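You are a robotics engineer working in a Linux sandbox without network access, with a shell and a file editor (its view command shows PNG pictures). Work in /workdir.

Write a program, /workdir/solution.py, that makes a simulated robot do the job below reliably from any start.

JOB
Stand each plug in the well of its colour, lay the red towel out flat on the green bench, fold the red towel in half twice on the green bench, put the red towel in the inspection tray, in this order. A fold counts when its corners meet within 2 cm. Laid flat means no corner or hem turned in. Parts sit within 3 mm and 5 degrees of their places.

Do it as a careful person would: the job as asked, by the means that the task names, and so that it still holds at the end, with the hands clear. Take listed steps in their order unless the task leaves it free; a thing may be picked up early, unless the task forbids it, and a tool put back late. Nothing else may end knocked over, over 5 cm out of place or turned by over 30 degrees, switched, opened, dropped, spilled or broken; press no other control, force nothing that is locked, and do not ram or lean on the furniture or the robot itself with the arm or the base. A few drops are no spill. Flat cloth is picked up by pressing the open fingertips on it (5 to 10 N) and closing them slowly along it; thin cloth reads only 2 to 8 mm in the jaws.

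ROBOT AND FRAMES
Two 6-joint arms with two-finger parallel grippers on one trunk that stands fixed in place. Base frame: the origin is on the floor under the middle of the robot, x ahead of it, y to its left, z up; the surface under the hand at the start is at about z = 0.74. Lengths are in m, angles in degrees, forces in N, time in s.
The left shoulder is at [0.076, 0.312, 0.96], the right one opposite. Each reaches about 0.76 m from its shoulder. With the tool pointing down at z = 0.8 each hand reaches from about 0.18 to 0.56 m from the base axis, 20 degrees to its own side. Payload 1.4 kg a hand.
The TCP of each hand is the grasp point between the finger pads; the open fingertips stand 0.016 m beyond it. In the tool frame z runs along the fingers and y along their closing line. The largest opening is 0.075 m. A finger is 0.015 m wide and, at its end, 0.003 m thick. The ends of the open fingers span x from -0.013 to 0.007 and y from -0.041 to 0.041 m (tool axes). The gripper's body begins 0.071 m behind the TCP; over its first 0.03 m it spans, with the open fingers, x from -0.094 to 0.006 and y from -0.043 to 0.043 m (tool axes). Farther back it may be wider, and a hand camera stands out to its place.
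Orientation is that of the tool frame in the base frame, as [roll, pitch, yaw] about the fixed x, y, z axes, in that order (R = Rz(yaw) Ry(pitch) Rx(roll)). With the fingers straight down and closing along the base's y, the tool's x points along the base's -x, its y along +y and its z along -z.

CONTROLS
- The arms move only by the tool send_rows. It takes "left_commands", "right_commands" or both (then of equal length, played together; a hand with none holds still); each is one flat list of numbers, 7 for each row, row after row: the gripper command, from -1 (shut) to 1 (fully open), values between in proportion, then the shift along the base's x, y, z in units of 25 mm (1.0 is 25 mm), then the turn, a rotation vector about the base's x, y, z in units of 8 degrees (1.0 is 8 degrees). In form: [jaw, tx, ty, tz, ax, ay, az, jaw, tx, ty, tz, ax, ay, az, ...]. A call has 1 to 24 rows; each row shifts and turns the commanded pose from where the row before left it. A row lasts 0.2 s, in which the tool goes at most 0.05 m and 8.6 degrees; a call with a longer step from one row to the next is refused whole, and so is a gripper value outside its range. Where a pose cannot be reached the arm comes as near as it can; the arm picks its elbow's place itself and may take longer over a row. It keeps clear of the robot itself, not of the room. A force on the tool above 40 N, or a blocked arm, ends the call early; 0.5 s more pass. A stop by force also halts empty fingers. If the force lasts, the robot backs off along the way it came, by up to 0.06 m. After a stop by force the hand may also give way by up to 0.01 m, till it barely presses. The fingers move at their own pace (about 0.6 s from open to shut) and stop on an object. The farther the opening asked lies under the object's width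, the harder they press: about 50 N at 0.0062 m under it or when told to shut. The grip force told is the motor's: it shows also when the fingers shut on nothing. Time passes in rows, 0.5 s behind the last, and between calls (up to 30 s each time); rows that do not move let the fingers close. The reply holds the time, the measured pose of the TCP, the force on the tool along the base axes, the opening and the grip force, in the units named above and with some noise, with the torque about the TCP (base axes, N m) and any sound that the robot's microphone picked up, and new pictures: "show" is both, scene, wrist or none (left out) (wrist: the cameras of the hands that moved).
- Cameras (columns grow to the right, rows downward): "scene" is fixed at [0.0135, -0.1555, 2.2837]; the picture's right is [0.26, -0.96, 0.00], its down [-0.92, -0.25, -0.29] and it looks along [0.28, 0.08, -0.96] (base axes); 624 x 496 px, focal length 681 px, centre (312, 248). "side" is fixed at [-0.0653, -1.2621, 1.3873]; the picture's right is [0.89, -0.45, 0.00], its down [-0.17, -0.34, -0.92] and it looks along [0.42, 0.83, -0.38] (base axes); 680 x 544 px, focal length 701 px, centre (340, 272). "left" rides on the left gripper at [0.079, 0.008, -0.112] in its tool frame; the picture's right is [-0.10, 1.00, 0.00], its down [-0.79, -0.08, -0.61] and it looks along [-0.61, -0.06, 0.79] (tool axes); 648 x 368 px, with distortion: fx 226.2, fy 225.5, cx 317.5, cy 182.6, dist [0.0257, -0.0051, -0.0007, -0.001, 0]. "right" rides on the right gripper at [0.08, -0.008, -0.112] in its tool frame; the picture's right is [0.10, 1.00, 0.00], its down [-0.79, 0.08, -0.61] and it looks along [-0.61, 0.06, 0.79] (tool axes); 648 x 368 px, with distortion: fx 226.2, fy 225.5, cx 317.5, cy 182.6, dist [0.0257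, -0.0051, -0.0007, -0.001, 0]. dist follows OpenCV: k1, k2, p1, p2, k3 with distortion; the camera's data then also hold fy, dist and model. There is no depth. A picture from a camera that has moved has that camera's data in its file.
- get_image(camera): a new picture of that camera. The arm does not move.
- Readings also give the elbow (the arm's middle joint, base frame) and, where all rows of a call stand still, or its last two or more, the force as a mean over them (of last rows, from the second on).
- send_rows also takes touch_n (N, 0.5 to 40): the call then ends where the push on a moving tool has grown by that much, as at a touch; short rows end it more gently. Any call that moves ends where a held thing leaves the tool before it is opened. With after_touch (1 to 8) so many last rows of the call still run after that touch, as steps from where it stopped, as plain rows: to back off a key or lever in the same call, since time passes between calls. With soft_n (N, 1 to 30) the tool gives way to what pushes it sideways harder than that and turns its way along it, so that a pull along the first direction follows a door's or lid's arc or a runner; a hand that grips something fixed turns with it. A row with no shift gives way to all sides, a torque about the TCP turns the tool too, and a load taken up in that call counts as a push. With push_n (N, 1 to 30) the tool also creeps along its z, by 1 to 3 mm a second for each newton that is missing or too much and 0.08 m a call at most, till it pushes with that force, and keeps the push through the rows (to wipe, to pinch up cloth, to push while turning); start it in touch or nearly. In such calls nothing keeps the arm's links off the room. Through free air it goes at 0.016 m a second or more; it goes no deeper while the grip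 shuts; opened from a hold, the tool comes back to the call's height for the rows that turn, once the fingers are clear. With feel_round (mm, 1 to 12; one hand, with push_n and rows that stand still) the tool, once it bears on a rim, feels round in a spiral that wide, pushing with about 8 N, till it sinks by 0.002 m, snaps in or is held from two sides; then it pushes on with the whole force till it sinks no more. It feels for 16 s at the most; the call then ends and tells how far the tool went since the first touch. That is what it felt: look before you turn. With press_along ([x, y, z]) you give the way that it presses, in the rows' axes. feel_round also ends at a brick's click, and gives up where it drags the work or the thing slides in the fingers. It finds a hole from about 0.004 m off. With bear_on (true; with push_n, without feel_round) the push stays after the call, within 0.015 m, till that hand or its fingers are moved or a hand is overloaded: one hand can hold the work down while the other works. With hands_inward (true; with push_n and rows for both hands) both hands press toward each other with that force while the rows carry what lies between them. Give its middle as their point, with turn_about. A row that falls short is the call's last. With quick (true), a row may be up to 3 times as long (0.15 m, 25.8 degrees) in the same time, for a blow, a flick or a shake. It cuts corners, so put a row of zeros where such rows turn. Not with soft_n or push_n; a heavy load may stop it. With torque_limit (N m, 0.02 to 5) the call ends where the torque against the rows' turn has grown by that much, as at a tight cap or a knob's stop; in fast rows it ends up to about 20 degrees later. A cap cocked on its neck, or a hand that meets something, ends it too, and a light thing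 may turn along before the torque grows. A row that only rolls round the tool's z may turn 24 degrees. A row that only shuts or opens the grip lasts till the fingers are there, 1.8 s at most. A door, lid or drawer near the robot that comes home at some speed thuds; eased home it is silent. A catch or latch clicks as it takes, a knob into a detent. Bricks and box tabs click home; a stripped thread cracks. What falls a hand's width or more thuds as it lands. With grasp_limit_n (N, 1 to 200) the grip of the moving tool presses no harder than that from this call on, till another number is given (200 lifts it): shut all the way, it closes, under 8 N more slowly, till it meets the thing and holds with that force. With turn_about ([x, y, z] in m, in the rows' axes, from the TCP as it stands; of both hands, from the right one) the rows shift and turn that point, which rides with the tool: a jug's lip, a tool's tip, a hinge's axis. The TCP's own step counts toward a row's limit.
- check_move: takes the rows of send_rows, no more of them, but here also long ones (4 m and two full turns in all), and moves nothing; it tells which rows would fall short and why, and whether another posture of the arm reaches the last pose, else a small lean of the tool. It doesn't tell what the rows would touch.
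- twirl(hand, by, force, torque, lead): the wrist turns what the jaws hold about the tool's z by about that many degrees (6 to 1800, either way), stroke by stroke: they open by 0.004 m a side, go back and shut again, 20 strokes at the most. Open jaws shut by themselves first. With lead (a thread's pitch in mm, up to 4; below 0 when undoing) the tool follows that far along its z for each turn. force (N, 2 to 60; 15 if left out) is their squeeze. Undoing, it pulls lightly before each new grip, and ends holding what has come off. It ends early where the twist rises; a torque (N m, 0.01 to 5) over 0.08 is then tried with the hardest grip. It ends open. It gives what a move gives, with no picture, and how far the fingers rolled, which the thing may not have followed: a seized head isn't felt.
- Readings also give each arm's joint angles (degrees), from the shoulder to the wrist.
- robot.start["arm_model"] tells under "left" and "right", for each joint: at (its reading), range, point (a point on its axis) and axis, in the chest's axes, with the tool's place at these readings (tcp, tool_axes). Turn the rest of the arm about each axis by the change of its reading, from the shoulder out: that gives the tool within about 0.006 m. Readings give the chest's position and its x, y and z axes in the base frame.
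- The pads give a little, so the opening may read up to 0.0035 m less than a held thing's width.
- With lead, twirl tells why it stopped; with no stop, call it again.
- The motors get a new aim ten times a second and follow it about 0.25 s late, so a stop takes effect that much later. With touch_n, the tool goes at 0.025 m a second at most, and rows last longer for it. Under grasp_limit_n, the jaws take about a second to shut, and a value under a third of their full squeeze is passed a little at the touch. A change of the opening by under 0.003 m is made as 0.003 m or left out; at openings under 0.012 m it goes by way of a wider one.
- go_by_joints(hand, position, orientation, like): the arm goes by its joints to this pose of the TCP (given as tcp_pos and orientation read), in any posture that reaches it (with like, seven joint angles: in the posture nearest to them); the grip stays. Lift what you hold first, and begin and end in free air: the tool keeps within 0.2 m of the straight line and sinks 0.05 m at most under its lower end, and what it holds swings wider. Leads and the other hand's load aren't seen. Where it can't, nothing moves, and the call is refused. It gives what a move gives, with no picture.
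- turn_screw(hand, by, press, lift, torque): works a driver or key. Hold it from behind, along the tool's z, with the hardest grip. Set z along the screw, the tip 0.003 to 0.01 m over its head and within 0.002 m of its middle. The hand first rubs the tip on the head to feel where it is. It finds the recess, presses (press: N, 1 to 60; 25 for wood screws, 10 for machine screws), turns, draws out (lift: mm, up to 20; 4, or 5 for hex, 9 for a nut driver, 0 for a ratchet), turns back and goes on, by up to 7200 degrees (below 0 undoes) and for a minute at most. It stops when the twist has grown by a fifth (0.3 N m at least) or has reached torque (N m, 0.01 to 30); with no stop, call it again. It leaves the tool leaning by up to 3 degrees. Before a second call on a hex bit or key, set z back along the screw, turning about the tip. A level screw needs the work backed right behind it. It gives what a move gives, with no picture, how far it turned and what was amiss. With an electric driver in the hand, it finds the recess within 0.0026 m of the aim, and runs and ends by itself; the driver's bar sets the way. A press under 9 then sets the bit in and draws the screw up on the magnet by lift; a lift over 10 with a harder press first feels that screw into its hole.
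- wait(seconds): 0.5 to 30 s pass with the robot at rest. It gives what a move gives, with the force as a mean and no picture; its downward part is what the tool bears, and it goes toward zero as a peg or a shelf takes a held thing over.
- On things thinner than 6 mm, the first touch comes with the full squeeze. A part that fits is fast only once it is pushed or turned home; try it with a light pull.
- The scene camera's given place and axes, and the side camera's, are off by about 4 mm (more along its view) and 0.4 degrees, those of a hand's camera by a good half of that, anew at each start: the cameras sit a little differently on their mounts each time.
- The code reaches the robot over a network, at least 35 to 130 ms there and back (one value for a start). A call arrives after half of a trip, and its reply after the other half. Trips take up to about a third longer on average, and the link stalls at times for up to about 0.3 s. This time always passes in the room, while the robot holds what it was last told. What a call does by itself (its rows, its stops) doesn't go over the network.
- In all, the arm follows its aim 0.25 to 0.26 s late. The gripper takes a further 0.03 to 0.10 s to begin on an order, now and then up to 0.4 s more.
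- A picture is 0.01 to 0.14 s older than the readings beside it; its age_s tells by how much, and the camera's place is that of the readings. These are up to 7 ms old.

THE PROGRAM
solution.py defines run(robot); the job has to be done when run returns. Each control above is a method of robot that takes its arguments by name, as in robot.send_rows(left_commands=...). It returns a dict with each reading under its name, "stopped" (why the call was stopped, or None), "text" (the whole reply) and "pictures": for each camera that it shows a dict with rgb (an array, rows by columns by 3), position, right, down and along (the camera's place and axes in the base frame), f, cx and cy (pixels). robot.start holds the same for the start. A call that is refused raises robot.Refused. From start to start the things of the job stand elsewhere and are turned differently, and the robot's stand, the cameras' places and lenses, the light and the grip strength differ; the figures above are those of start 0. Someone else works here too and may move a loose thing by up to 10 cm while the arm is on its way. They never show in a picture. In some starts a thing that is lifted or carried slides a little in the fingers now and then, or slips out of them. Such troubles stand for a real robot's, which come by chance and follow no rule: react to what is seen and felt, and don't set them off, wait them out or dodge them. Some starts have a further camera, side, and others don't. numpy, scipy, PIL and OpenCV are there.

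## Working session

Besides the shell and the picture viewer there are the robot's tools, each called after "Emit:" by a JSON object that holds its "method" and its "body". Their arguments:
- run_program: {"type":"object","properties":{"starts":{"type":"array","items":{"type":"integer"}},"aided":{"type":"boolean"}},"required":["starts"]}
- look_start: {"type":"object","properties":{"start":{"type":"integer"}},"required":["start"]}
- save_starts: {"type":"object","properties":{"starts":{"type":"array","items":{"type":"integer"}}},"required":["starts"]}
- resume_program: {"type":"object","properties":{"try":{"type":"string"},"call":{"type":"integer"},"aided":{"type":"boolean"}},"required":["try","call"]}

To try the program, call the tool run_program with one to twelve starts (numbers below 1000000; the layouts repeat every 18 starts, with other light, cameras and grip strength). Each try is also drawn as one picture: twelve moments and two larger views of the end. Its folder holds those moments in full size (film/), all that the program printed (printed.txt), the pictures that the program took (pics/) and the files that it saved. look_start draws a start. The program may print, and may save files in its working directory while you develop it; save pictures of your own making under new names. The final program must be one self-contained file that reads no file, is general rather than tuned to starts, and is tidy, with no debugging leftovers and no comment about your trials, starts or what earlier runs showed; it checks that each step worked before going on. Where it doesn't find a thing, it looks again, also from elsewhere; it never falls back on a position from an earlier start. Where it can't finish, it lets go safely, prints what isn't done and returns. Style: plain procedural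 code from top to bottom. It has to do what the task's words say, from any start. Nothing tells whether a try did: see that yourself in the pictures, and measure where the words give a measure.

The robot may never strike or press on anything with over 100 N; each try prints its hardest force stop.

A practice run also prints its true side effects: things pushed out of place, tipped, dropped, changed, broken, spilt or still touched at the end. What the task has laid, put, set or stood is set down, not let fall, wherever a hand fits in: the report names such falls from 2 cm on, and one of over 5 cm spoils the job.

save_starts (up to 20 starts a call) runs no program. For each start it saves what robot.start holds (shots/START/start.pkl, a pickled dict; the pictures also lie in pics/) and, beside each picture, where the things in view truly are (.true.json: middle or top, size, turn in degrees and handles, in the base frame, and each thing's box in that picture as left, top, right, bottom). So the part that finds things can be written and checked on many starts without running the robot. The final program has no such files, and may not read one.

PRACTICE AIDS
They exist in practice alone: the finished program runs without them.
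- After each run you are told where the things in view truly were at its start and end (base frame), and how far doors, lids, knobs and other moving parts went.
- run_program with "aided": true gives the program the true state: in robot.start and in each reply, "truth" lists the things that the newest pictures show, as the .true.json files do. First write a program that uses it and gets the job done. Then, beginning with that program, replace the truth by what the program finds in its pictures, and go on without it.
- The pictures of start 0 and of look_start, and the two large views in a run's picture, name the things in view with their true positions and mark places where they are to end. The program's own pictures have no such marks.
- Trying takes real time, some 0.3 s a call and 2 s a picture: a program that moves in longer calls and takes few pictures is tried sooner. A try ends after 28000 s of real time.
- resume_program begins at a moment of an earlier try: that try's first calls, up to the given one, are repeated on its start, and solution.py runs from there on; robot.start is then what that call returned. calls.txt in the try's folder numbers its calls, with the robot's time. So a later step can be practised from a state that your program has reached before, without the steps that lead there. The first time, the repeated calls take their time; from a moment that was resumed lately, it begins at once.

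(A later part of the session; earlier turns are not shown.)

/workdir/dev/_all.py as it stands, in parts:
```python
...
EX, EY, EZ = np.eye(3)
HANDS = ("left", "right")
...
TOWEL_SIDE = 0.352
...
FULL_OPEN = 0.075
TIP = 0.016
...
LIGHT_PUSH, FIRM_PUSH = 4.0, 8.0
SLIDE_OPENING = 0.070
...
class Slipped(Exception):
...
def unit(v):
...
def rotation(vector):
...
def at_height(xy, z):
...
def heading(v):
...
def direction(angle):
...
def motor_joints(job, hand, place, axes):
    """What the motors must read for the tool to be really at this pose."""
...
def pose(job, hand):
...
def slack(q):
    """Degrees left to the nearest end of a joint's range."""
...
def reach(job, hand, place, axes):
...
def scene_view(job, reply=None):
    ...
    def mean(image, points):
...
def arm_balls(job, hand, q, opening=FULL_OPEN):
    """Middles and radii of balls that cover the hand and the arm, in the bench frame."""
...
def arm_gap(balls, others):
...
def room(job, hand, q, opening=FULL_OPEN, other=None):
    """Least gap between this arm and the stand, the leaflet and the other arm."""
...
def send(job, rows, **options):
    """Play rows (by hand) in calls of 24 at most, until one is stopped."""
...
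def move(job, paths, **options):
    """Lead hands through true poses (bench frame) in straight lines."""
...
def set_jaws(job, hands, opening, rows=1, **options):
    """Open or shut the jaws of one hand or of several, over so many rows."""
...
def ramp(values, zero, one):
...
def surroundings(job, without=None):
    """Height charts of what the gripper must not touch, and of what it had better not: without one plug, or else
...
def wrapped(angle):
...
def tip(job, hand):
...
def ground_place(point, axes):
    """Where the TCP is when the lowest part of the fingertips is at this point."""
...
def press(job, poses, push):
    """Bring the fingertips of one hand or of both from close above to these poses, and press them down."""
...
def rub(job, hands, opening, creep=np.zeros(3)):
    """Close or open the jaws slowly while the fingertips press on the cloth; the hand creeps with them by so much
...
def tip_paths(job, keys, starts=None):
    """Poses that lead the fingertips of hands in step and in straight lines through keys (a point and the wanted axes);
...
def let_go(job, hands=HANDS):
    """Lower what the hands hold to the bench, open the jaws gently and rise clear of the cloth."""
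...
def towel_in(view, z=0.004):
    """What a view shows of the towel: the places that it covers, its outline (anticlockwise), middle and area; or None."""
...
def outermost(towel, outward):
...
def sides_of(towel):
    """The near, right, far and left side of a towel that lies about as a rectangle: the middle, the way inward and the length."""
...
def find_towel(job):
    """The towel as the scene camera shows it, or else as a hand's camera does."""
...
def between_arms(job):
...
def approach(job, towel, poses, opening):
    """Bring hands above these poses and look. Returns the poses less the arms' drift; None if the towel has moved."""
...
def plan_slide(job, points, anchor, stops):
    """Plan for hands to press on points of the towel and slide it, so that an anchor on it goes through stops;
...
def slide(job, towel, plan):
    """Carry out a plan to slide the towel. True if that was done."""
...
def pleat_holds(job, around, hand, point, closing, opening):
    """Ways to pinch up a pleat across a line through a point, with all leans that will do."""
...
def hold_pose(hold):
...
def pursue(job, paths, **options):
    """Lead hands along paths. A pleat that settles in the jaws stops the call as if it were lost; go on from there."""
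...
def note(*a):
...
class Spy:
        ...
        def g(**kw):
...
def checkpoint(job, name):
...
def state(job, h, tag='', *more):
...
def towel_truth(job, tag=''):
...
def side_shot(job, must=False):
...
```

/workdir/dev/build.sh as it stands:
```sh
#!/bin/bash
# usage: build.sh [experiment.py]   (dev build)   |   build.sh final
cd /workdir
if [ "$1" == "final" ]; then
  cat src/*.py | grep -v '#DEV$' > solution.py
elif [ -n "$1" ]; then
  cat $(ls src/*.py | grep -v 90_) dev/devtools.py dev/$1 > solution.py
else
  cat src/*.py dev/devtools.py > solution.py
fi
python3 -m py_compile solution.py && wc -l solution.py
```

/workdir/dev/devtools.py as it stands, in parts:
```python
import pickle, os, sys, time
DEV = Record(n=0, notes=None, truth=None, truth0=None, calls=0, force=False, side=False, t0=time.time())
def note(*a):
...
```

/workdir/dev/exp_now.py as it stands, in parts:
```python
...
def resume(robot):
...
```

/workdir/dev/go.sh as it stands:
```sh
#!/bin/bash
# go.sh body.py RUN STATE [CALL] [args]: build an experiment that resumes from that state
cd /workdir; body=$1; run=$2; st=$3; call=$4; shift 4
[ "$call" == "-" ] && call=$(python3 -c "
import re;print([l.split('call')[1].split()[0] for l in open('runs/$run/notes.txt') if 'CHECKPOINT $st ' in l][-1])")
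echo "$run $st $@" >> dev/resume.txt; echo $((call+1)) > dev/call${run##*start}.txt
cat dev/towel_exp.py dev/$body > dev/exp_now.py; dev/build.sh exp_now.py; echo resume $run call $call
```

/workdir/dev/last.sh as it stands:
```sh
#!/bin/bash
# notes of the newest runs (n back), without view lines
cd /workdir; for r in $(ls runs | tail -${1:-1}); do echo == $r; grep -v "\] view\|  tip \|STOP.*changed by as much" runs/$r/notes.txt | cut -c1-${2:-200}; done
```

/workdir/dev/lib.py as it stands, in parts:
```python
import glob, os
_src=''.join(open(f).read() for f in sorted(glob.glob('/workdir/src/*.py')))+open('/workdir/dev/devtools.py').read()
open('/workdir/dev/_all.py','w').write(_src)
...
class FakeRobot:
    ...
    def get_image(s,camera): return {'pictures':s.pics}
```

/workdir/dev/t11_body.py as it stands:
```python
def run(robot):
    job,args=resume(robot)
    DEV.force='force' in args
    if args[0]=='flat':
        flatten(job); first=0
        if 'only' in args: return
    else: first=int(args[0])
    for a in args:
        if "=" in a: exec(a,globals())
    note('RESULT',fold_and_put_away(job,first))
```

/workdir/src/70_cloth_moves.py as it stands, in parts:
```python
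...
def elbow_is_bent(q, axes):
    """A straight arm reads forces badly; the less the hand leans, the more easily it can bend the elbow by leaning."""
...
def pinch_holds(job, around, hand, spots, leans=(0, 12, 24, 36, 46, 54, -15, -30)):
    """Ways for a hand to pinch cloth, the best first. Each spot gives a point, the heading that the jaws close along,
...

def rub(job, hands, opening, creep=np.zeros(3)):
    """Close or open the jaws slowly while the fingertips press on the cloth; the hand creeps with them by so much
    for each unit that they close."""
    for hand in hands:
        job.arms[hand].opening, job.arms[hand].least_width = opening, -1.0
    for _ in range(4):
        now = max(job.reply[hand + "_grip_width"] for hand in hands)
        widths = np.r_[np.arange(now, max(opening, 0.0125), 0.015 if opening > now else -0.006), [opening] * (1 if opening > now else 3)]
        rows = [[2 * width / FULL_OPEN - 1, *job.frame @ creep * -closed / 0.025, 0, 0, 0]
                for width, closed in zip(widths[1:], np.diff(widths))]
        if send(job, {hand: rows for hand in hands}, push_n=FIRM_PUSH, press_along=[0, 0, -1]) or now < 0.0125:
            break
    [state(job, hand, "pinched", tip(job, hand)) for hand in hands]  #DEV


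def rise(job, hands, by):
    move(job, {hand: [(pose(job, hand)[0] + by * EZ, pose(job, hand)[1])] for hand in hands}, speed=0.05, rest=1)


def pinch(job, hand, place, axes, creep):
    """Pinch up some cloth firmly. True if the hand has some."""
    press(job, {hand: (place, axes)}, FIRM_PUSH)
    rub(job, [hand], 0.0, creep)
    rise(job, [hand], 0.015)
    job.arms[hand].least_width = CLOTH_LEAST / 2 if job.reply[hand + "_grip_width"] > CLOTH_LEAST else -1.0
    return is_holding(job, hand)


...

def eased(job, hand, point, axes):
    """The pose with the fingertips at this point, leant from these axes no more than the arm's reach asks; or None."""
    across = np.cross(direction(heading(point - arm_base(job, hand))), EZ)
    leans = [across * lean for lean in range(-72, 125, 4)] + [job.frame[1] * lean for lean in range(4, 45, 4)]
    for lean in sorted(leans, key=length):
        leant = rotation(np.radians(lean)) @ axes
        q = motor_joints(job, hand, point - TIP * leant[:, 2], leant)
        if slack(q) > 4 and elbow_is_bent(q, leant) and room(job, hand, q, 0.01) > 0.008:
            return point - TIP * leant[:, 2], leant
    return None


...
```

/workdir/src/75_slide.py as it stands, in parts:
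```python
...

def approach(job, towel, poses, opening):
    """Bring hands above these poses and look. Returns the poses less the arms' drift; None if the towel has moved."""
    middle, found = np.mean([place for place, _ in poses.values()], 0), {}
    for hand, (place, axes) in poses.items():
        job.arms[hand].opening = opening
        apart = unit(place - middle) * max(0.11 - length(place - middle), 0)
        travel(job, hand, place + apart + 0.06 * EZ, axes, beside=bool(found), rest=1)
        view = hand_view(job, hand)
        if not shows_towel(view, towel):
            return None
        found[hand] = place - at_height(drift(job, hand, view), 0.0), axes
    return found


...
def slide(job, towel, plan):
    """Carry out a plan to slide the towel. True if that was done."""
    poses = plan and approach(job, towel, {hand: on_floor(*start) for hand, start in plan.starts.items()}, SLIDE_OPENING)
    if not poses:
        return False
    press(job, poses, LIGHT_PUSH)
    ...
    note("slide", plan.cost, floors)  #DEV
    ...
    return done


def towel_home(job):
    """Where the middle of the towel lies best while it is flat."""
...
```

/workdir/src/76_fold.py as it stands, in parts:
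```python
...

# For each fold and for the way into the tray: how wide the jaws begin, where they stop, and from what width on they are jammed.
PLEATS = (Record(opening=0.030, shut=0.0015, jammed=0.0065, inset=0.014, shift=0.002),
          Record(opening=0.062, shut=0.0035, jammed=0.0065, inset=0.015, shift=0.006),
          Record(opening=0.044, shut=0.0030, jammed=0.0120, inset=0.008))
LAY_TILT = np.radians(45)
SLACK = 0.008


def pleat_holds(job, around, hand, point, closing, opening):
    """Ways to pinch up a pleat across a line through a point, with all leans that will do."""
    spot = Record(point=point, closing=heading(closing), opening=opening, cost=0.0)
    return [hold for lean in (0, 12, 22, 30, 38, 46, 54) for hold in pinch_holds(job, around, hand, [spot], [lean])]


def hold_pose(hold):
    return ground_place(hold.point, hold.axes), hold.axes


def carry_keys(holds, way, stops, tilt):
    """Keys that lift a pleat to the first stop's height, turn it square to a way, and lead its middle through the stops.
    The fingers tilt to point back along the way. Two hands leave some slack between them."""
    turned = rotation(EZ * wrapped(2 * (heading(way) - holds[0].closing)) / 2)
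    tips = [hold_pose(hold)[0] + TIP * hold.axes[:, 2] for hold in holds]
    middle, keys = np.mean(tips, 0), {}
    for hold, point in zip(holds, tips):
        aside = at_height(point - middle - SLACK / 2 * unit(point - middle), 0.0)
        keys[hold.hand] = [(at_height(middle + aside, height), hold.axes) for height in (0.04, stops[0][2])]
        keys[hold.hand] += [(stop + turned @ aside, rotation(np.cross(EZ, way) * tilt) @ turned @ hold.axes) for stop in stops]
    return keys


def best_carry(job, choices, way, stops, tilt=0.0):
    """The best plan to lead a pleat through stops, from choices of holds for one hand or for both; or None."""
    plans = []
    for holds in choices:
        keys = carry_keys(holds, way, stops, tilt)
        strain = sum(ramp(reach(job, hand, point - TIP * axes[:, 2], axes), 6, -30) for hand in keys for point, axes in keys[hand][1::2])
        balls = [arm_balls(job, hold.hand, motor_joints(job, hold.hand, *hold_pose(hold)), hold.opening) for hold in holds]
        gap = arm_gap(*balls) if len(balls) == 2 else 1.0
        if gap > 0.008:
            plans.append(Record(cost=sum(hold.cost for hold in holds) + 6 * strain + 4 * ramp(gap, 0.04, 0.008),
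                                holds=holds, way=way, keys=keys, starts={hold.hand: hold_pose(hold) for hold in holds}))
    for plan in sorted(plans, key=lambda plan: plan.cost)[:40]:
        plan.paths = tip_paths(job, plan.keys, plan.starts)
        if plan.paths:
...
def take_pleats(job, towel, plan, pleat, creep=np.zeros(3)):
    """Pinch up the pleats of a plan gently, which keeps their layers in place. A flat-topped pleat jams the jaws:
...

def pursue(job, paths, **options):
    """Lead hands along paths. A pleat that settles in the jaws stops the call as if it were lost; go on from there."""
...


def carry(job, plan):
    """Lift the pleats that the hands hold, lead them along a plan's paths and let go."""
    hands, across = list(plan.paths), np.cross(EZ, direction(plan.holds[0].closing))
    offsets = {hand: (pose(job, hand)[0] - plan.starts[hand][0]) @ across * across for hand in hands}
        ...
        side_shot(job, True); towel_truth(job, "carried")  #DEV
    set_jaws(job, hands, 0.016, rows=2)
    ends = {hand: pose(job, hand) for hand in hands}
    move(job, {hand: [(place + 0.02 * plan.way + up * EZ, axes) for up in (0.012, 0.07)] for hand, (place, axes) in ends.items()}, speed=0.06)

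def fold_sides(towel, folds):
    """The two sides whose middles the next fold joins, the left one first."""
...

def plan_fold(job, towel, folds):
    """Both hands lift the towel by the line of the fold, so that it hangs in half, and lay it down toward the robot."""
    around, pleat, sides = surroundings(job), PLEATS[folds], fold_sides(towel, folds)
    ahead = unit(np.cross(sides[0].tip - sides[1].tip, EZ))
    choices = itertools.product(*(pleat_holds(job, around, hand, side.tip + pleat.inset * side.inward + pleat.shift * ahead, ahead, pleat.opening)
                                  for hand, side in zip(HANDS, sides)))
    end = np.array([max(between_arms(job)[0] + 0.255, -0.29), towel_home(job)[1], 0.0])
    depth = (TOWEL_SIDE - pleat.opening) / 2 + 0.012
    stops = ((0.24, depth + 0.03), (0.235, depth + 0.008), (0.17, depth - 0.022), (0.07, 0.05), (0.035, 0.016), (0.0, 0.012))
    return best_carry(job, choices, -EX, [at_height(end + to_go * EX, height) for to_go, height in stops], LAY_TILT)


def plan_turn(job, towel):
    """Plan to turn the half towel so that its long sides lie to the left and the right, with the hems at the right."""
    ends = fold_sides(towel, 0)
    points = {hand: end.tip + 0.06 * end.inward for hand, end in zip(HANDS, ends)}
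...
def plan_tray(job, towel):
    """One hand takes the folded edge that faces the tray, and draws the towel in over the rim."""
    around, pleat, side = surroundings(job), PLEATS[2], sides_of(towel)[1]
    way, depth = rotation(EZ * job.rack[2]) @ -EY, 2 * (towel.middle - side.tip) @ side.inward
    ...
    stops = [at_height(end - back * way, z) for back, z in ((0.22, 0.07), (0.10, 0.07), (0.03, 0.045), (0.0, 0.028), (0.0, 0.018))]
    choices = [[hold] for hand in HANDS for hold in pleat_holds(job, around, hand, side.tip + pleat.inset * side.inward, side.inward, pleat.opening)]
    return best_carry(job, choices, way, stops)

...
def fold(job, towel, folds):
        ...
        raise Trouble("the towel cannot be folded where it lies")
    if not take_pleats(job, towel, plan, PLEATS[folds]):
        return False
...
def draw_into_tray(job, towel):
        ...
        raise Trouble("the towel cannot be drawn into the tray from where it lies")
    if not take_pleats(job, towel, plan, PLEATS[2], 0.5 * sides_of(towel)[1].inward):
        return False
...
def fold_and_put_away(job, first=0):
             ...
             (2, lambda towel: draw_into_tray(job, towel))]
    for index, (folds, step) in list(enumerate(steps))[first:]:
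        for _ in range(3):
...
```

View /workdir/dev/a.png

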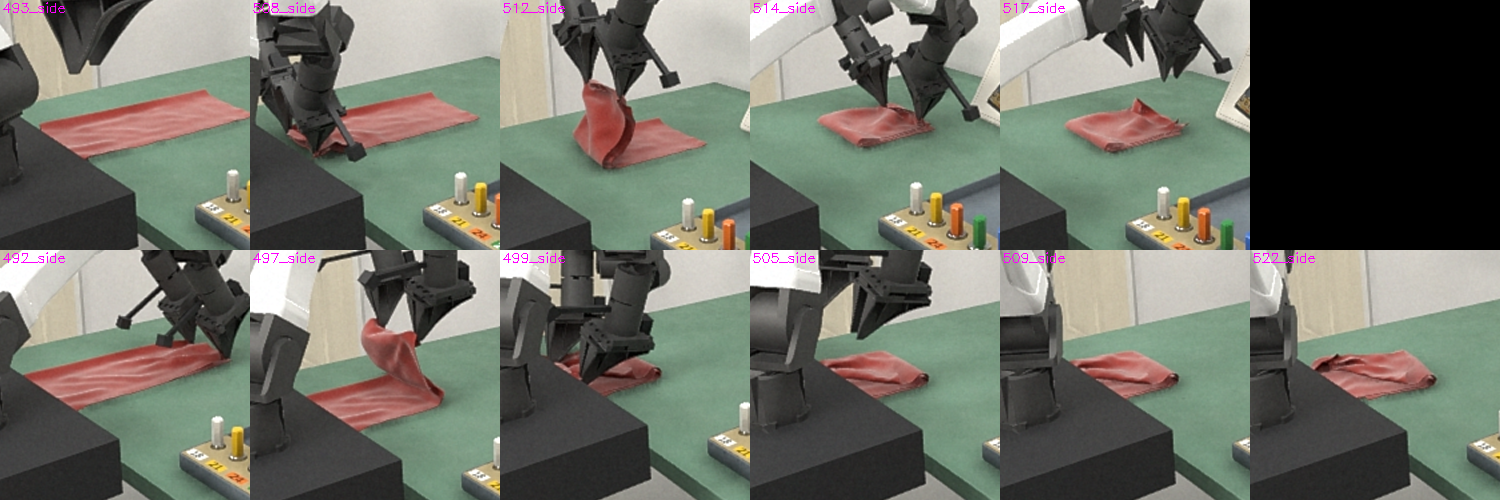

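```bash
cd /workdir; cat > dev/t17_body.py <<'E'
def shots(job,tag,wrist=False):
    side_shot(job,True); towel_truth(job,tag)
    if wrist: [job.robot.get_image(camera=h) for h in wrist]
def run(robot):
    job,args=resume(robot); A=dict(a.split('=') for a in args); g=lambda k,d: float(A.get(k,d))
    towel=towel_in(scene_view(job))
    if g('pre',45):
        plan=plan_slide(job,{'left':towel.middle},towel.middle,[(towel.middle+g('pre',45)/1000*EX,0.0)])
        slide(job,towel,plan); let_go(job); towel=find_towel(job); checkpoint(job,'c0')
    around=surroundings(job); near,right,far,left=sides_of(towel); u=near.inward; v=np.cross(EZ,u)
    op=g('op',32)/1000; s=g('s',22)/1000; insets={'left':g('bl',16)/1000,'right':g('br',12)/1000}; sign={'left':1,'right':-1}
    corner={h:near.tip+sign[h]*near.span/2*v for h in HANDS}; fars={h:far.tip+sign[h]*far.span/2*np.cross(EZ,-far.inward) for h in HANDS}
    before={h:outermost(towel,unit(u+0.8*sign[h]*v)).tip for h in HANDS}
    best=None
    for holds in itertools.product(*(pleat_holds(job,around,h,corner[h]-sign[h]*insets[h]*v+(s-op/2)*u,u,op) for h in HANDS)):
        gap=arm_gap(*[arm_balls(job,h.hand,motor_joints(job,h.hand,*hold_pose(h)),op) for h in holds]); cost=sum(h.cost for h in holds)+8*ramp(gap,0.04,0.012)
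        if gap>0.008 and (best is None or cost<best[0]): best=cost,holds,gap
    holds=best[1]; note('plan',best[0],best[2],[(h.point,round(np.degrees(wrapped(h.yaw))),h.axes[:,2]) for h in holds])
    dip=rotation(np.cross(u,EZ)*g('dip',0.04))
    poses=approach(job,towel,{h.hand:(ground_place(h.point,dip@h.axes),dip@h.axes) for h in holds},op)
    press(job,poses,FIRM_PUSH); first={h:tip(job,h) for h in HANDS}; note('pressed',first,corner)
    rub(job,HANDS,g('shut',0)/1000,g('creep',0.6)*u); shots(job,'shut',['right'])
    H=g('H',170)/1000; tips={h:tip(job,h) for h in HANDS}; axes={h:pose(job,h)[1] for h in HANDS}; slack_={h:-sign[h]*0.003*v for h in HANDS}
    pursue(job,tip_paths(job,{h:[(at_height(tips[h]+slack_[h]+dx*u,z),axes[h]) for dx,z in ((0.005,0.04),(0.0,H))] for h in HANDS}),speed=0.08,rest=2)
    [state(job,h,'top',tip(job,h)) for h in HANDS]; now=towel_in(scene_view(job)); towel_truth(job,'top'); side_shot(job)
    moved={h:outermost(now,unit(u+0.8*sign[h]*v)).tip-before[h] for h in HANDS}; note('moved',moved)
    goal={h:fars[h]+moved[h]+((first[h]-corner[h])@v)*v-(s+g('short',0)/1000)*u for h in HANDS}; zr=g('z',12)/1000
    keys={}
    for h in HANDS:
        a=at_height(tips[h],0.0); keys[h]=[(at_height(a+(goal[h]-a)*np.sin(t)+slack_[h]*np.cos(t),zr+(H-zr)*np.cos(t)*(1-0.15*np.sin(2*t))),rotation(v*np.radians(g('tilt',20))*t/(np.pi/2))@axes[h]) for t in np.radians([20,40,60,75,90])]
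    pursue(job,tip_paths(job,keys),speed=0.08,rest=1); [state(job,h,'laid',tip(job,h),goal[h],pose(job,h)[1][:,2]) for h in HANDS]; shots(job,'laid')
    set_jaws(job,HANDS,g('rel',16)/1000,rows=2); shots(job,'open',['right'])
    wz=g('wz',10)/1000; w=g('wipe',45)/1000
    pursue(job,tip_paths(job,{h:[(at_height(goal[h]+d*u,z),keys[h][-1][1]) for d,z in ((0.01,wz),(w,wz),(w+0.01,0.07))] for h in HANDS}),speed=0.05,rest=1); shots(job,'end',['right'])
E
dev/go.sh t17_body.py 039_start5 f2 420
```

```text
2459 solution.py
resume 039_start5 call 420
```

Emit:
{"method": "resume_program", "body": {"try": "039_start5", "call": 420, "aided": true}}

```text
start 5: the program ran to its end; ended at 752 s after 46 calls; force stops 0; side effects: kt towel is still touched; picture: runs/059_start5/film.png
truly, at the start (base frame, m): white setting plug middle [0.359, 0.187, 0.768], turned -33.0 degrees; yellow setting plug middle [0.316, 0.2, 0.768], turned -112.0 degrees; orange setting plug middle [0.542, 0.149, 0.768], turned 27.0 degrees; green setting plug middle [0.463, 0.13, 0.768], turned -95.0 degrees; blue setting plug middle [0.477, 0.247, 0.768], turned -91.0 degrees; black setting plug middle [0.356, 0.131, 0.768], turned -125.0 degrees; red towel middle [0.462, -0.087, 0.76], its own corners [[0.484, -0.096, 0.741], [0.523, -0.2, 0.755], [0.392, -0.033, 0.741], [0.467, 0.024, 0.741]], 21% lying open; green bench top [0.598, -0.18, 0.74], turned -90.0 degrees; inspection tray top [0.497, -0.47, 0.744], turned -90.0 degrees; inspection tray middle [0.458, -0.47, 0.752], turned -90.0 degrees
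truly, at the end (base frame, m): white setting plug middle [0.344, -0.368, 0.776], turned -136.0 degrees; yellow setting plug middle [0.344, -0.408, 0.776], turned -105.0 degrees; orange setting plug middle [0.344, -0.448, 0.776], turned -92.0 degrees; green setting plug middle [0.344, -0.488, 0.776], turned 58.0 degrees; blue setting plug middle [0.344, -0.528, 0.776], turned 134.0 degrees; black setting plug middle [0.344, -0.568, 0.776], turned -46.0 degrees; red towel middle [0.517, 0.007, 0.751], its own corners [[0.573, -0.101, 0.745], [0.578, -0.093, 0.741], [0.574, -0.068, 0.758], [0.585, -0.088, 0.757]], 25% lying open; green bench top [0.598, -0.18, 0.74], turned -90.0 degrees; inspection tray top [0.497, -0.47, 0.744], turned -90.0 degrees; inspection leaflet middle [0.795, -0.274, 0.873], turned -98.0 degrees; inspection tray middle [0.458, -0.47, 0.752], turned -90.0 degrees
```

```bash
cd /workdir; dev/last.sh 1 210; python3 dev/tw.py 1 side,right 5 280 3
```

```text
== 059_start5
[425]   wrong 0.0
[431] slide 0.8378 {'left': np.float64(0.0024044670837426035)}
[432] slid left [-0.136  0.188  0.023] F [-4.5, 2.4, 5.6] w 0.0704 0.1 
[437] TOWEL look [ 0.025  0.08   0.007  0.026  0.088  0.001 -0.327  0.129  0.001 -0.325  0.122  0.001] open 0.5 top 0.015 gaps [ 10. 355. 353. 355. 353.   7.]
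[438] CHECKPOINT c0 call 438 clock 713.5
[438] plan 8.6909 0.0421 [(array([-0.299,  0.274,  0.   ]), -98, array([-0.066, -0.496, -0.866])), (array([-0.318,  0.131,  0.   ]), 82, array([ 0.081,  0.61 , -0.788]))]
[441]   wrong 0.0
[444]   wrong 0.0
[451] pressed {'left': array([-0.298,  0.266,  0.005]), 'right': array([-0.312,  0.14 ,  0.005])} {'left': array([-0.302,  0.29 ,  0.   ]), 'right': array([-0.325,  0.12 ,  0.   ])}
[452] pinched left [-0.28   0.268  0.02 ] F [-3.0, 0.1, 8.2] w 0.002 34.8  [-0.281  0.259  0.006]
[452] pinched right [-0.292  0.135  0.016] F [-2.3, -1.2, 10.0] w 0.002 34.6  [-0.29   0.145  0.005]
[453] TOWEL shut [ 0.02   0.078  0.006  0.023  0.087  0.001 -0.293  0.138  0.002 -0.294  0.134  0.01 ] open 0.47 top 0.021 gaps [ 11. 319. 319. 320. 321.   9.]
[455] top left [-0.28   0.271  0.178] F [1.8, -0.6, 0.3] w 0.002 34.4  [-0.281  0.263  0.165]
[455] top right [-0.296  0.128  0.173] F [1.0, 1.3, -0.3] w 0.002 34.5  [-0.294  0.137  0.161]
[456] TOWEL top [-0.057  0.085  0.007 -0.053  0.094  0.001 -0.295  0.129  0.158 -0.296  0.125  0.166] open 0.37 top 0.179 gaps [ 12. 285. 290. 291. 295.   9.]
[457] moved {'left': array([-0.071,  0.004,  0.   ]), 'right': array([-0.08 ,  0.006,  0.   ])}
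[459] laid left [-0.053  0.245  0.029] F [-4.0, 1.5, 2.3] w 0.002 34.3  [-0.054  0.235  0.016] [-0.054  0.236  0.   ] [-0.078 -0.618 -0.783]
[459] laid right [-0.07   0.097  0.024] F [-4.7, -0.8, 0.9] w 0.002 34.8  [-0.072  0.108  0.013] [-0.073  0.109  0.   ] [-0.119  0.686 -0.718]
[460] TOWEL laid [-0.055  0.085  0.006 -0.051  0.094  0.001 -0.075  0.101  0.009 -0.074  0.097  0.016] open 0.25 top 0.033 gaps [11. 26. 25. 26. 28.  8.]
[462] TOWEL open [-0.055  0.085  0.007 -0.052  0.094  0.001 -0.084  0.11   0.015 -0.072  0.102  0.029] open 0.26 top 0.036 gaps [11. 39. 33. 38. 35. 20.]
[465] TOWEL end [-0.025  0.079  0.005 -0.02   0.087  0.001 -0.024  0.112  0.018 -0.013  0.092  0.017] open 0.25 top 0.072 gaps [10. 35. 21. 30. 18. 23.]
8
```

View /workdir/dev/a.png

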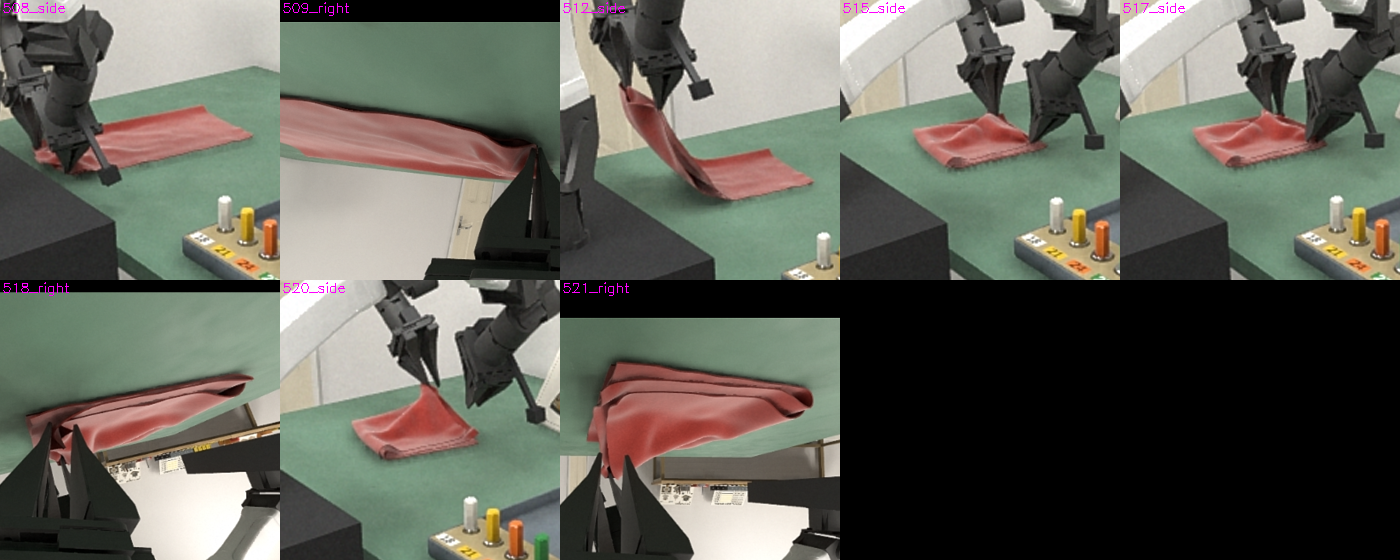

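```bash
cd /workdir; python3 - <<'E'
p='dev/t17_body.py'; s=open(p).read()
a=s.index("    set_jaws(job,HANDS,g('rel'")
s=s[:a]+'''    rel=g('rel',64)/1000; n=8; fwd=rel/2+g('wipe',18)/1000
    for h in HANDS: job.arms[h].opening,job.arms[h].least_width=rel,-1.0
    rows=[[2*w/FULL_OPEN-1,*job.frame@(u*fwd+g('up',4)/1000*EZ)/n/0.025,0,0,0] for w in np.linspace(0.014,rel,n)]
    send(job,{h:[[2*0.013/FULL_OPEN-1,0,0,0,0,0,0]]+rows for h in HANDS}); [state(job,h,'opened',tip(job,h)) for h in HANDS]; shots(job,'open',['right'])
    move(job,{h:[(pose(job,h)[0]+0.06*EZ,pose(job,h)[1])] for h in HANDS},speed=0.08,rest=3); shots(job,'end',['right'])
'''
s=s.replace("8*ramp(gap,0.04,0.012)","8*ramp(gap,0.022,0.008)").replace("g('H',170)","g('H',215)").replace("g('z',12)","g('z',14)")
open(p,'w').write(s)
E
dev/go.sh t17_body.py 039_start5 f2 420
```

```text
2461 solution.py
resume 039_start5 call 420
```

Emit:
{"method": "resume_program", "body": {"try": "039_start5", "call": 420, "aided": true}}

```text
start 5: the program ran to its end; ended at 752 s after 47 calls; force stops 0; side effects: none; picture: runs/060_start5/film.png
truly, at the start (base frame, m): white setting plug middle [0.359, 0.187, 0.768], turned -33.0 degrees; yellow setting plug middle [0.316, 0.2, 0.768], turned -112.0 degrees; orange setting plug middle [0.542, 0.149, 0.768], turned 27.0 degrees; green setting plug middle [0.463, 0.13, 0.768], turned -95.0 degrees; blue setting plug middle [0.477, 0.247, 0.768], turned -91.0 degrees; black setting plug middle [0.356, 0.131, 0.768], turned -125.0 degrees; red towel middle [0.462, -0.087, 0.76], its own corners [[0.484, -0.096, 0.741], [0.523, -0.2, 0.755], [0.392, -0.033, 0.741], [0.467, 0.024, 0.741]], 21% lying open; green bench top [0.598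, -0.18, 0.74], turned -90.0 degrees; inspection tray top [0.497, -0.47, 0.744], turned -90.0 degrees; inspection tray middle [0.458, -0.47, 0.752], turned -90.0 degrees
truly, at the end (base frame, m): white setting plug middle [0.344, -0.368, 0.776], turned -136.0 degrees; yellow setting plug middle [0.344, -0.408, 0.776], turned -105.0 degrees; orange setting plug middle [0.344, -0.448, 0.776], turned -92.0 degrees; green setting plug middle [0.344, -0.488, 0.776], turned 58.0 degrees; blue setting plug middle [0.344, -0.528, 0.776], turned 134.0 degrees; black setting plug middle [0.344, -0.568, 0.776], turned -46.0 degrees; red towel middle [0.447, 0.01, 0.746], its own corners [[0.487, -0.091, 0.743], [0.492, -0.083, 0.741], [0.467, -0.067, 0.746], [0.465, -0.079, 0.755]], 24% lying open; green bench top [0.598, -0.18, 0.74], turned -90.0 degrees; inspection tray top [0.497, -0.47, 0.744], turned -90.0 degrees; inspection leaflet middle [0.795, -0.274, 0.873], turned -98.0 degrees; inspection tray middle [0.458, -0.47, 0.752], turned -90.0 degrees
```

```bash
cd /workdir; dev/last.sh 1 210; python3 dev/tw.py 1 side,right 6 270 5
```

```text
== 060_start5
[425]   wrong 0.0
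[431] slide 0.8378 {'left': np.float64(0.0024044670837426035)}
[432] slid left [-0.136  0.188  0.023] F [-4.5, 2.4, 5.6] w 0.0704 0.1 
[437] TOWEL look [ 0.025  0.08   0.007  0.026  0.088  0.001 -0.327  0.129  0.001 -0.325  0.122  0.001] open 0.5 top 0.015 gaps [ 10. 355. 353. 355. 353.   7.]
[438] CHECKPOINT c0 call 438 clock 713.5
[438] plan 6.9073 0.0257 [(array([-0.299,  0.274,  0.   ]), -98, array([-0.066, -0.496, -0.866])), (array([-0.318,  0.131,  0.   ]), 82, array([ 0.066,  0.496, -0.866]))]
[441]   wrong 0.0
[444]   wrong 0.0
[452] pressed {'left': array([-0.297,  0.266,  0.005]), 'right': array([-0.313,  0.139,  0.004])} {'left': array([-0.302,  0.29 ,  0.   ]), 'right': array([-0.325,  0.12 ,  0.   ])}
[453] pinched left [-0.279  0.267  0.02 ] F [-2.2, 1.4, 8.9] w 0.002 34.7  [-0.28   0.259  0.006]
[453] pinched right [-0.295  0.135  0.017] F [-2.1, -0.6, 13.0] w 0.002 35.0  [-0.294  0.143  0.004]
[454] TOWEL shut [ 0.019  0.077  0.006  0.024  0.086  0.001 -0.297  0.136  0.002 -0.298  0.132  0.002] open 0.46 top 0.023 gaps [ 11. 321. 322. 325. 325.   4.]
[456] top left [-0.279  0.27   0.223] F [-0.2, -0.5, -1.2] w 0.002 34.6  [-0.28   0.262  0.209]
[456] top right [-0.297  0.13   0.222] F [0.4, -0.3, -1.4] w 0.002 35.1  [-0.296  0.138  0.208]
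[457] TOWEL top [-0.112  0.089  0.007 -0.106  0.097  0.001 -0.296  0.13   0.207 -0.297  0.125  0.207] open 0.3 top 0.218 gaps [ 12. 275. 275. 282. 282.   5.]
[458] moved {'left': array([-0.109,  0.003,  0.   ]), 'right': array([-0.136,  0.01 ,  0.   ])}
[460] laid left [-0.09   0.244  0.031] F [-2.8, -0.3, 1.8] w 0.002 34.6  [-0.093  0.235  0.018] [-0.093  0.235  0.   ] [-0.175 -0.573 -0.801]
[460] laid right [-0.125  0.101  0.028] F [-3.5, 0.0, 0.2] w 0.002 34.9  [-0.128  0.11   0.015] [-0.129  0.112  0.   ] [-0.182  0.571 -0.801]
[461] TOWEL laid [-0.111  0.089  0.003 -0.106  0.097  0.001 -0.131  0.103  0.013 -0.132  0.099  0.013] open 0.22 top 0.038 gaps [10. 26. 25. 28. 29.  4.]
[462] opened left [-0.056  0.24   0.032] F [-3.0, 0.2, 1.0] w 0.0502 0.1  [-0.059  0.231  0.019]
[462] opened right [-0.089  0.097  0.032] F [-4.9, -1.0, 0.9] w 0.0496 0.0  [-0.092  0.106  0.019]
[463] TOWEL open [-0.111  0.089  0.002 -0.106  0.097  0.001 -0.131  0.113  0.006 -0.134  0.101  0.014] open 0.24 top 0.037 gaps [ 9. 31. 29. 30. 31. 15.]
[466] TOWEL end [-0.111  0.089  0.003 -0.106  0.097  0.001 -0.131  0.113  0.006 -0.133  0.101  0.015] open 0.24 top 0.035 gaps [10. 31. 28. 30. 31. 15.]
6
```

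View /workdir/dev/a.png

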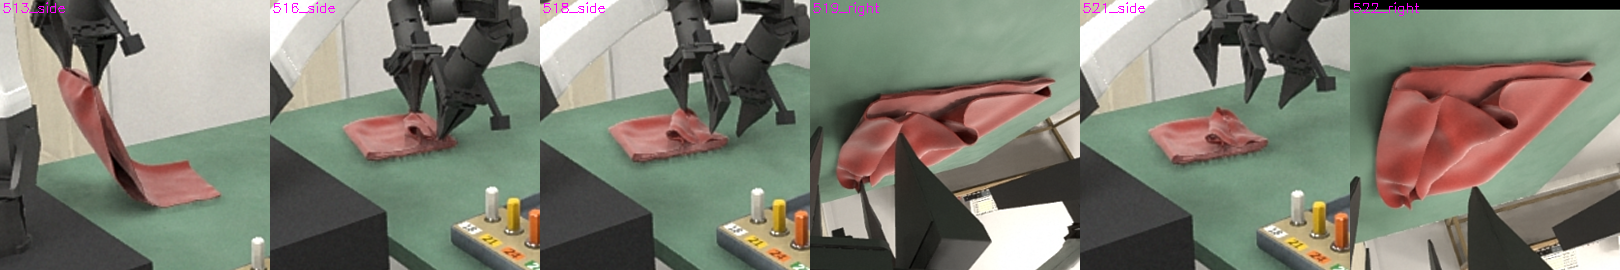

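```bash
cd /workdir; cp -r src /workdir/dev/src_0950; python3 - <<'E'
p='src/70_cloth_moves.py'; s=open(p).read()
a=s.index('def rub('); b=s.index('def rise(')
s=s[:a]+'''def rub(job, creeps, opening):
    """Close the jaws slowly while the fingertips press on the cloth. Each hand creeps by so much for each unit that they close."""
    for hand in creeps:
        job.arms[hand].opening, job.arms[hand].least_width = opening, -1.0
    for _ in range(4):
        now, rows = {hand: job.reply[hand + "_grip_width"] for hand in creeps}, {}
        for hand, creep in creeps.items():
            widths = np.r_[np.linspace(now[hand], min(now[hand], 0.014), int(max(now.values()) / 0.006)), opening, opening, opening]
            rows[hand] = [[2 * width / FULL_OPEN - 1, *job.frame @ creep * -closed / 0.025, 0, 0, 0]
                          for width, closed in zip(widths[1:], np.diff(widths))]
        if max(now.values()) < 0.0125 or send(job, rows, push_n=FIRM_PUSH, press_along=[0, 0, -1]):
            break
    [state(job, hand, "pinched", tip(job, hand)) for hand in creeps]  #DEV


'''+s[b:]
s=s.replace("rub(job, [hand], 0.0, creep)","rub(job, {hand: creep}, 0.0)")
open(p,'w').write(s)

p='src/75_slide.py'; s=open(p).read()
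s=s.replace("def approach(job, towel, poses, opening):","def approach(job, towel, poses, openings):").replace("job.arms[hand].opening = opening\n        apart","job.arms[hand].opening = openings[hand]\n        apart")
s=s.replace("for hand, start in plan.starts.items()}, SLIDE_OPENING)","for hand, start in plan.starts.items()}, dict.fromkeys(HANDS, SLIDE_OPENING))")
open(p,'w').write(s)

p='src/76_fold.py'; s=open(p).read()
a=s.index('# For each fold'); b=s.index('def pursue')
s=s[:a]+'''LAY_TILT = np.radians(45)
SLACK = 0.008
SHIFTS = [0.002, 0.004]
SWEEP = Record(opening=0.044, span=0.034)
PLEAT = Record(opening=0.030, inset=0.014)


def all_holds(job, around, hand, spot):
    return [hold for lean in (0, 12, 22, 30, 38, 46, 54) for hold in pinch_holds(job, around, hand, [spot], [lean])]


def pleat_spot(point, closing):
    """Both fingers pinch up a pleat through this point."""
    return Record(point=point, closing=heading(closing), opening=PLEAT.opening, creep=np.zeros(3), dip=0.0, shut=0.0015, cost=0.0)


def edge_spot(point, inward):
    """One finger pins the cloth inside this point of its edge, the other sweeps all its layers up from the bench."""
    return Record(point=point + (SWEEP.span - SWEEP.opening / 2) * inward, closing=heading(inward), opening=SWEEP.opening,
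                  creep=0.5 * inward, dip=0.04, shut=0.0, cost=0.0)


def hold_pose(hold):
    axes = rotation(np.cross(direction(hold.closing), EZ) * hold.dip) @ hold.axes
    return ground_place(hold.point, axes), axes


def held_point(hold):
    """Where the fingertips are once the jaws have closed."""
    place, axes = hold_pose(hold)
    return place + TIP * axes[:, 2] + hold.creep * hold.opening


def carry_keys(holds, turn, way, stops, tilt):
    """Keys that lift holds to the first stop's height, turn them, and lead their middle through the stops.
    The fingers tilt to point back along the way. Two hands leave some slack between them."""
    middle, keys = np.mean([held_point(hold) for hold in holds], 0), {}
    for hold in holds:
        aside = at_height(held_point(hold) - middle - SLACK / 2 * unit(held_point(hold) - middle), 0.0)
        keys[hold.hand] = [(at_height(middle + aside, height), hold.axes) for height in (0.04, stops[0][2])]
        keys[hold.hand] += [(stop + rotation(EZ * turn) @ aside, rotation(np.cross(EZ, way) * tilt) @ rotation(EZ * turn) @ hold.axes)
                            for stop in stops]
    return keys


def best_carry(job, choices, turn, way, stops, tilt=0.0):
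    """The best plan to lead the towel through stops, from choices of holds for one hand or for both; or None."""
    plans = []
    for holds in choices:
        keys = carry_keys(holds, turn, way, stops, tilt)
        strain = sum(ramp(reach(job, hand, point - TIP * axes[:, 2], axes), 6, -30) for hand in keys for point, axes in keys[hand][1::2])
        starts = {hold.hand: (held_point(hold) - TIP * hold.axes[:, 2], hold.axes) for hold in holds}
        balls = [arm_balls(job, hand, motor_joints(job, hand, *start), 0.03) for hand, start in starts.items()]
        gap = arm_gap(*balls) if len(balls) == 2 else 1.0
        if gap > 0.008:
            plans.append(Record(cost=sum(hold.cost for hold in holds) + 6 * strain + 4 * ramp(gap, 0.03, 0.008),
                                holds=holds, way=way, keys=keys, starts=starts))
    for plan in sorted(plans, key=lambda plan: plan.cost)[:40]:
        plan.paths = tip_paths(job, plan.keys, plan.starts)
        if plan.paths:
            return plan
    return None


def take_holds(job, towel, plan):
    """Pinch the towel at the holds of a plan. False if it has moved."""
    poses = approach(job, towel, {hold.hand: hold_pose(hold) for hold in plan.holds}, {hold.hand: hold.opening for hold in plan.holds})
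    if not poses:
        return False
    press(job, poses, FIRM_PUSH)
    rub(job, {hold.hand: hold.creep for hold in plan.holds}, min(hold.shut for hold in plan.holds))
    side_shot(job, True); towel_truth(job, "pleat")  #DEV
    return True


'''+s[b:]
s=s.replace("hands, across = list(plan.paths), np.cross(EZ, direction(plan.holds[0].closing))","hands, across = list(plan.paths), unit(held_point(plan.holds[0]) - held_point(plan.holds[-1]))")
s=s.replace('''    set_jaws(job, hands, 0.016, rows=2)
''','''    set_jaws(job, hands, 0.024, rows=3)
''')
a=s.index('def plan_fold'); b=s.index('def plan_turn')
s=s[:a]+'''def plan_fold(job, towel, folds):
    """Both hands lift the towel by the line of the fold, so that it hangs in half, and lay it down toward the robot."""
    around, sides = surroundings(job), fold_sides(towel, folds)
    ahead = unit(np.cross(sides[0].tip - sides[1].tip, EZ))
    spots = [pleat_spot(side.tip + SHIFTS[folds] * ahead + PLEAT.inset * side.inward, ahead) for side in sides]
    if folds:
        spots[1] = edge_spot(sides[1].tip + SHIFTS[folds] * ahead, np.cross(EZ, ahead))
    choices = itertools.product(*(all_holds(job, around, hand, spot) for hand, spot in zip(HANDS, spots)))
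    end = np.array([max(between_arms(job)[0] + 0.255, -0.29), towel_home(job)[1], 0.0])
    depth = TOWEL_SIDE / 2 - 0.003
    stops = ((0.24, depth + 0.03), (0.235, depth + 0.008), (0.17, depth - 0.022), (0.07, 0.05), (0.035, 0.016), (0.0, 0.012))
    return best_carry(job, choices, -heading(ahead), -EX, [at_height(end + to_go * EX, height) for to_go, height in stops], LAY_TILT)


'''+s[b:]
s=s.replace("around, pleat, side = surroundings(job), PLEATS[2], sides_of(towel)[1]","around, side = surroundings(job), sides_of(towel)[1]")
s=s.replace('''    choices = [[hold] for hand in HANDS for hold in pleat_holds(job, around, hand, side.tip + pleat.inset * side.inward, side.inward, pleat.opening)]
    return best_carry(job, choices, way, stops)''','''    choices = [[hold] for hand in HANDS for hold in all_holds(job, around, hand, edge_spot(side.tip, side.inward))]
    return best_carry(job, choices, wrapped(heading(-way) - heading(side.inward)), way, stops)''')
s=s.replace("take_pleats(job, towel, plan, PLEATS[folds])","take_holds(job, towel, plan)").replace("take_pleats(job, towel, plan, PLEATS[2], 0.5 * sides_of(towel)[1].inward)","take_holds(job, towel, plan)")
s=s.replace("list(enumerate(steps))[first:]","list(enumerate(steps))[first:DEV.last]")
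open(p,'w').write(s)
p='dev/devtools.py'; s=open(p).read()
s=s.replace("force=False,","force=False, last=None,")
open(p,'w').write(s)
E
cd dev; python3 t41.py 5 17 6 2>&1 | cut -c1-200 | grep -v "turn\|entry"; cd ..; dev/go.sh t11_body.py 039_start5 f2 420 2 force DEV.last=3
```

```text
5 [-0.28   0.187  0.   ] F1 (0.8, [('l', -89, [0, 45, 45, 45, 38]), ('r', 90, [0, 45, 45, 45, 37])]) [[45, 45, 45, 38], [45, 45, 45, 37]]
   F2 -90 (6.6, [('l', -90, [38, 56, 56, 53, 44]), ('r', 0, [11, 56, 56, 56, 17])]) [[33, 33, 31, 27], [57, 57, 57, 17]]
   tray (0.5, [('r', 0, [11, 11, 11, 11, 11])]) 2
17 [-0.29   0.127  0.   ] F1 (3.3, [('l', 90, [0, 45, 45, 45, 45]), ('r', -89, [0, 45, 45, 45, 45])]) [[45, 45, 45, 45], [45, 45, 45, 45]]
   F2 -75 (7.1, [('l', -74, [38, 56, 56, 56, 53]), ('r', 15, [21, 67, 67, 67, 59])]) [[33, 33, 33, 31], [67, 67, 67, 59]]
   tray (1.6, [('r', 0, [21, 21, 21, 21, 21])]) 2
6 [-0.178  0.076  0.   ] F1 (0.6, [('l', -90, [0, 45, 45, 45, 38]), ('r', 90, [0, 45, 45, 45, 38])]) [[45, 45, 45, 37], [45, 45, 45, 37]]
   F2 -90 (6.0, [('l', -90, [38, 56, 56, 52, 48]), ('r', 0, [0, 45, 45, 39, 13])]) [[33, 33, 31, 25], [45, 45, 38, 13]]
   tray (0.1, [('r', 0, [0, 0, 0, 0, 0])]) 2
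2447 solution.py
resume 039_start5 call 420
```

```bash
cd /workdir; python3 - <<'E'
p='src/70_cloth_moves.py'; s=open(p).read()
s=s.replace('''        if slack(q) > 4 and elbow_is_bent(q, leant) and room(job, hand, q, 0.01) > 0.008:
''','''        if slack(q) > 4 and elbow_is_bent(q, leant) and room(job, hand, q, 0.01) > 0.008 and body_height(job, hand, q) > 0.012:
''')
s=s.replace('''def eased(job''','''def body_height(job, hand, q):
    """How far the arm and the hand, but for the ends of its fingers, stay above the bench."""
    middles, radii = arm_balls(job, hand, q, 0.01)
    return (middles[:, 2] - radii)[10:].min()


def eased(job''')
open(p,'w').write(s)
p='src/76_fold.py'; s=open(p).read()
s=s.replace('''        keys[hold.hand] += [(stop + rotation(EZ * turn) @ aside, rotation(np.cross(EZ, way) * tilt) @ rotation(EZ * turn) @ hold.axes)
                            for stop in stops]
''','''        axes = rotation(EZ * turn) @ hold.axes
        axes = rotation(np.cross(EZ, way) * (tilt and tilt + np.arcsin(axes[:, 2] @ way))) @ axes
        keys[hold.hand] += [(stop + rotation(EZ * turn) @ aside, axes) for stop in stops]
''').replace("LAY_TILT = np.radians(45)","LAY_TILT = np.radians(38)")
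open(p,'w').write(s)
E
cd dev; python3 t41.py 5 17 6 2>&1 | cut -c1-200 | grep -v "turn\|entry"; cd ..; dev/go.sh t11_body.py 039_start5 f2 420 2 force DEV.last=3
```

```text
5 [-0.28   0.187  0.   ] F1 (0.8, [('l', -89, [0, 38, 38, 38, 38]), ('r', 90, [0, 38, 38, 38, 38])]) [[38, 38, 38, 38], [38, 38, 38, 38]]
   F2 -90 (6.6, [('l', -90, [38, 51, 51, 51, 49]), ('r', 0, [11, 37, 37, 37, 14])]) [[29, 29, 29, 26], [38, 38, 38, 14]]
   tray (0.5, [('r', 0, [11, 11, 11, 11, 11])]) 2
17 [-0.29   0.127  0.   ] F1 (3.4, [('l', 90, [0, 38, 38, 38, 38]), ('r', -89, [0, 38, 38, 38, 38])]) [[38, 38, 38, 38], [38, 38, 38, 38]]
   F2 -75 (7.1, [('l', -74, [38, 51, 51, 51, 51]), ('r', 15, [21, 45, 37, 37, 37])]) [[29, 29, 29, 29], [45, 38, 38, 38]]
   tray (1.6, [('r', 0, [21, 21, 21, 21, 21])]) 2
6 [-0.178  0.076  0.   ] F1 (0.6, [('l', -90, [0, 38, 38, 38, 38]), ('r', 90, [0, 38, 38, 38, 38])]) [[38, 38, 38, 38], [38, 38, 38, 38]]
   F2 -90 (6.0, [('l', -90, [38, 51, 51, 51, 47]), ('r', 0, [0, 38, 38, 38, 14])]) [[29, 29, 29, 26], [38, 38, 38, 14]]
   tray (0.1, [('r', 0, [0, 0, 0, 0, 0])]) 2
2454 solution.py
resume 039_start5 call 420
```

Emit:
{"method": "resume_program", "body": {"try": "039_start5", "call": 420, "aided": true}}

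```text
start 5: the program ran to its end; ended at 743 s after 32 calls; force stops 0; side effects: none; picture: runs/061_start5/film.png
truly, at the start (base frame, m): white setting plug middle [0.359, 0.187, 0.768], turned -33.0 degrees; yellow setting plug middle [0.316, 0.2, 0.768], turned -112.0 degrees; orange setting plug middle [0.542, 0.149, 0.768], turned 27.0 degrees; green setting plug middle [0.463, 0.13, 0.768], turned -95.0 degrees; blue setting plug middle [0.477, 0.247, 0.768], turned -91.0 degrees; black setting plug middle [0.356, 0.131, 0.768], turned -125.0 degrees; red towel middle [0.462, -0.087, 0.76], its own corners [[0.484, -0.096, 0.741], [0.523, -0.2, 0.755], [0.392, -0.033, 0.741], [0.467, 0.024, 0.741]], 21% lying open; green bench top [0.598, -0.18, 0.74], turned -90.0 degrees; inspection tray top [0.497, -0.47, 0.744], turned -90.0 degrees; inspection tray middle [0.458, -0.47, 0.752], turned -90.0 degrees
truly, at the end (base frame, m): white setting plug middle [0.344, -0.368, 0.776], turned -136.0 degrees; yellow setting plug middle [0.344, -0.408, 0.776], turned -105.0 degrees; orange setting plug middle [0.344, -0.448, 0.776], turned -92.0 degrees; green setting plug middle [0.344, -0.488, 0.776], turned 58.0 degrees; blue setting plug middle [0.344, -0.528, 0.776], turned 134.0 degrees; black setting plug middle [0.344, -0.568, 0.776], turned -46.0 degrees; red towel middle [0.392, -0.004, 0.751], its own corners [[0.436, -0.115, 0.746], [0.431, -0.088, 0.741], [0.47, -0.082, 0.743], [0.421, -0.098, 0.743]], 25% lying open; green bench top [0.598, -0.18, 0.74], turned -90.0 degrees; inspection tray top [0.497, -0.47, 0.744], turned -90.0 degrees
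```

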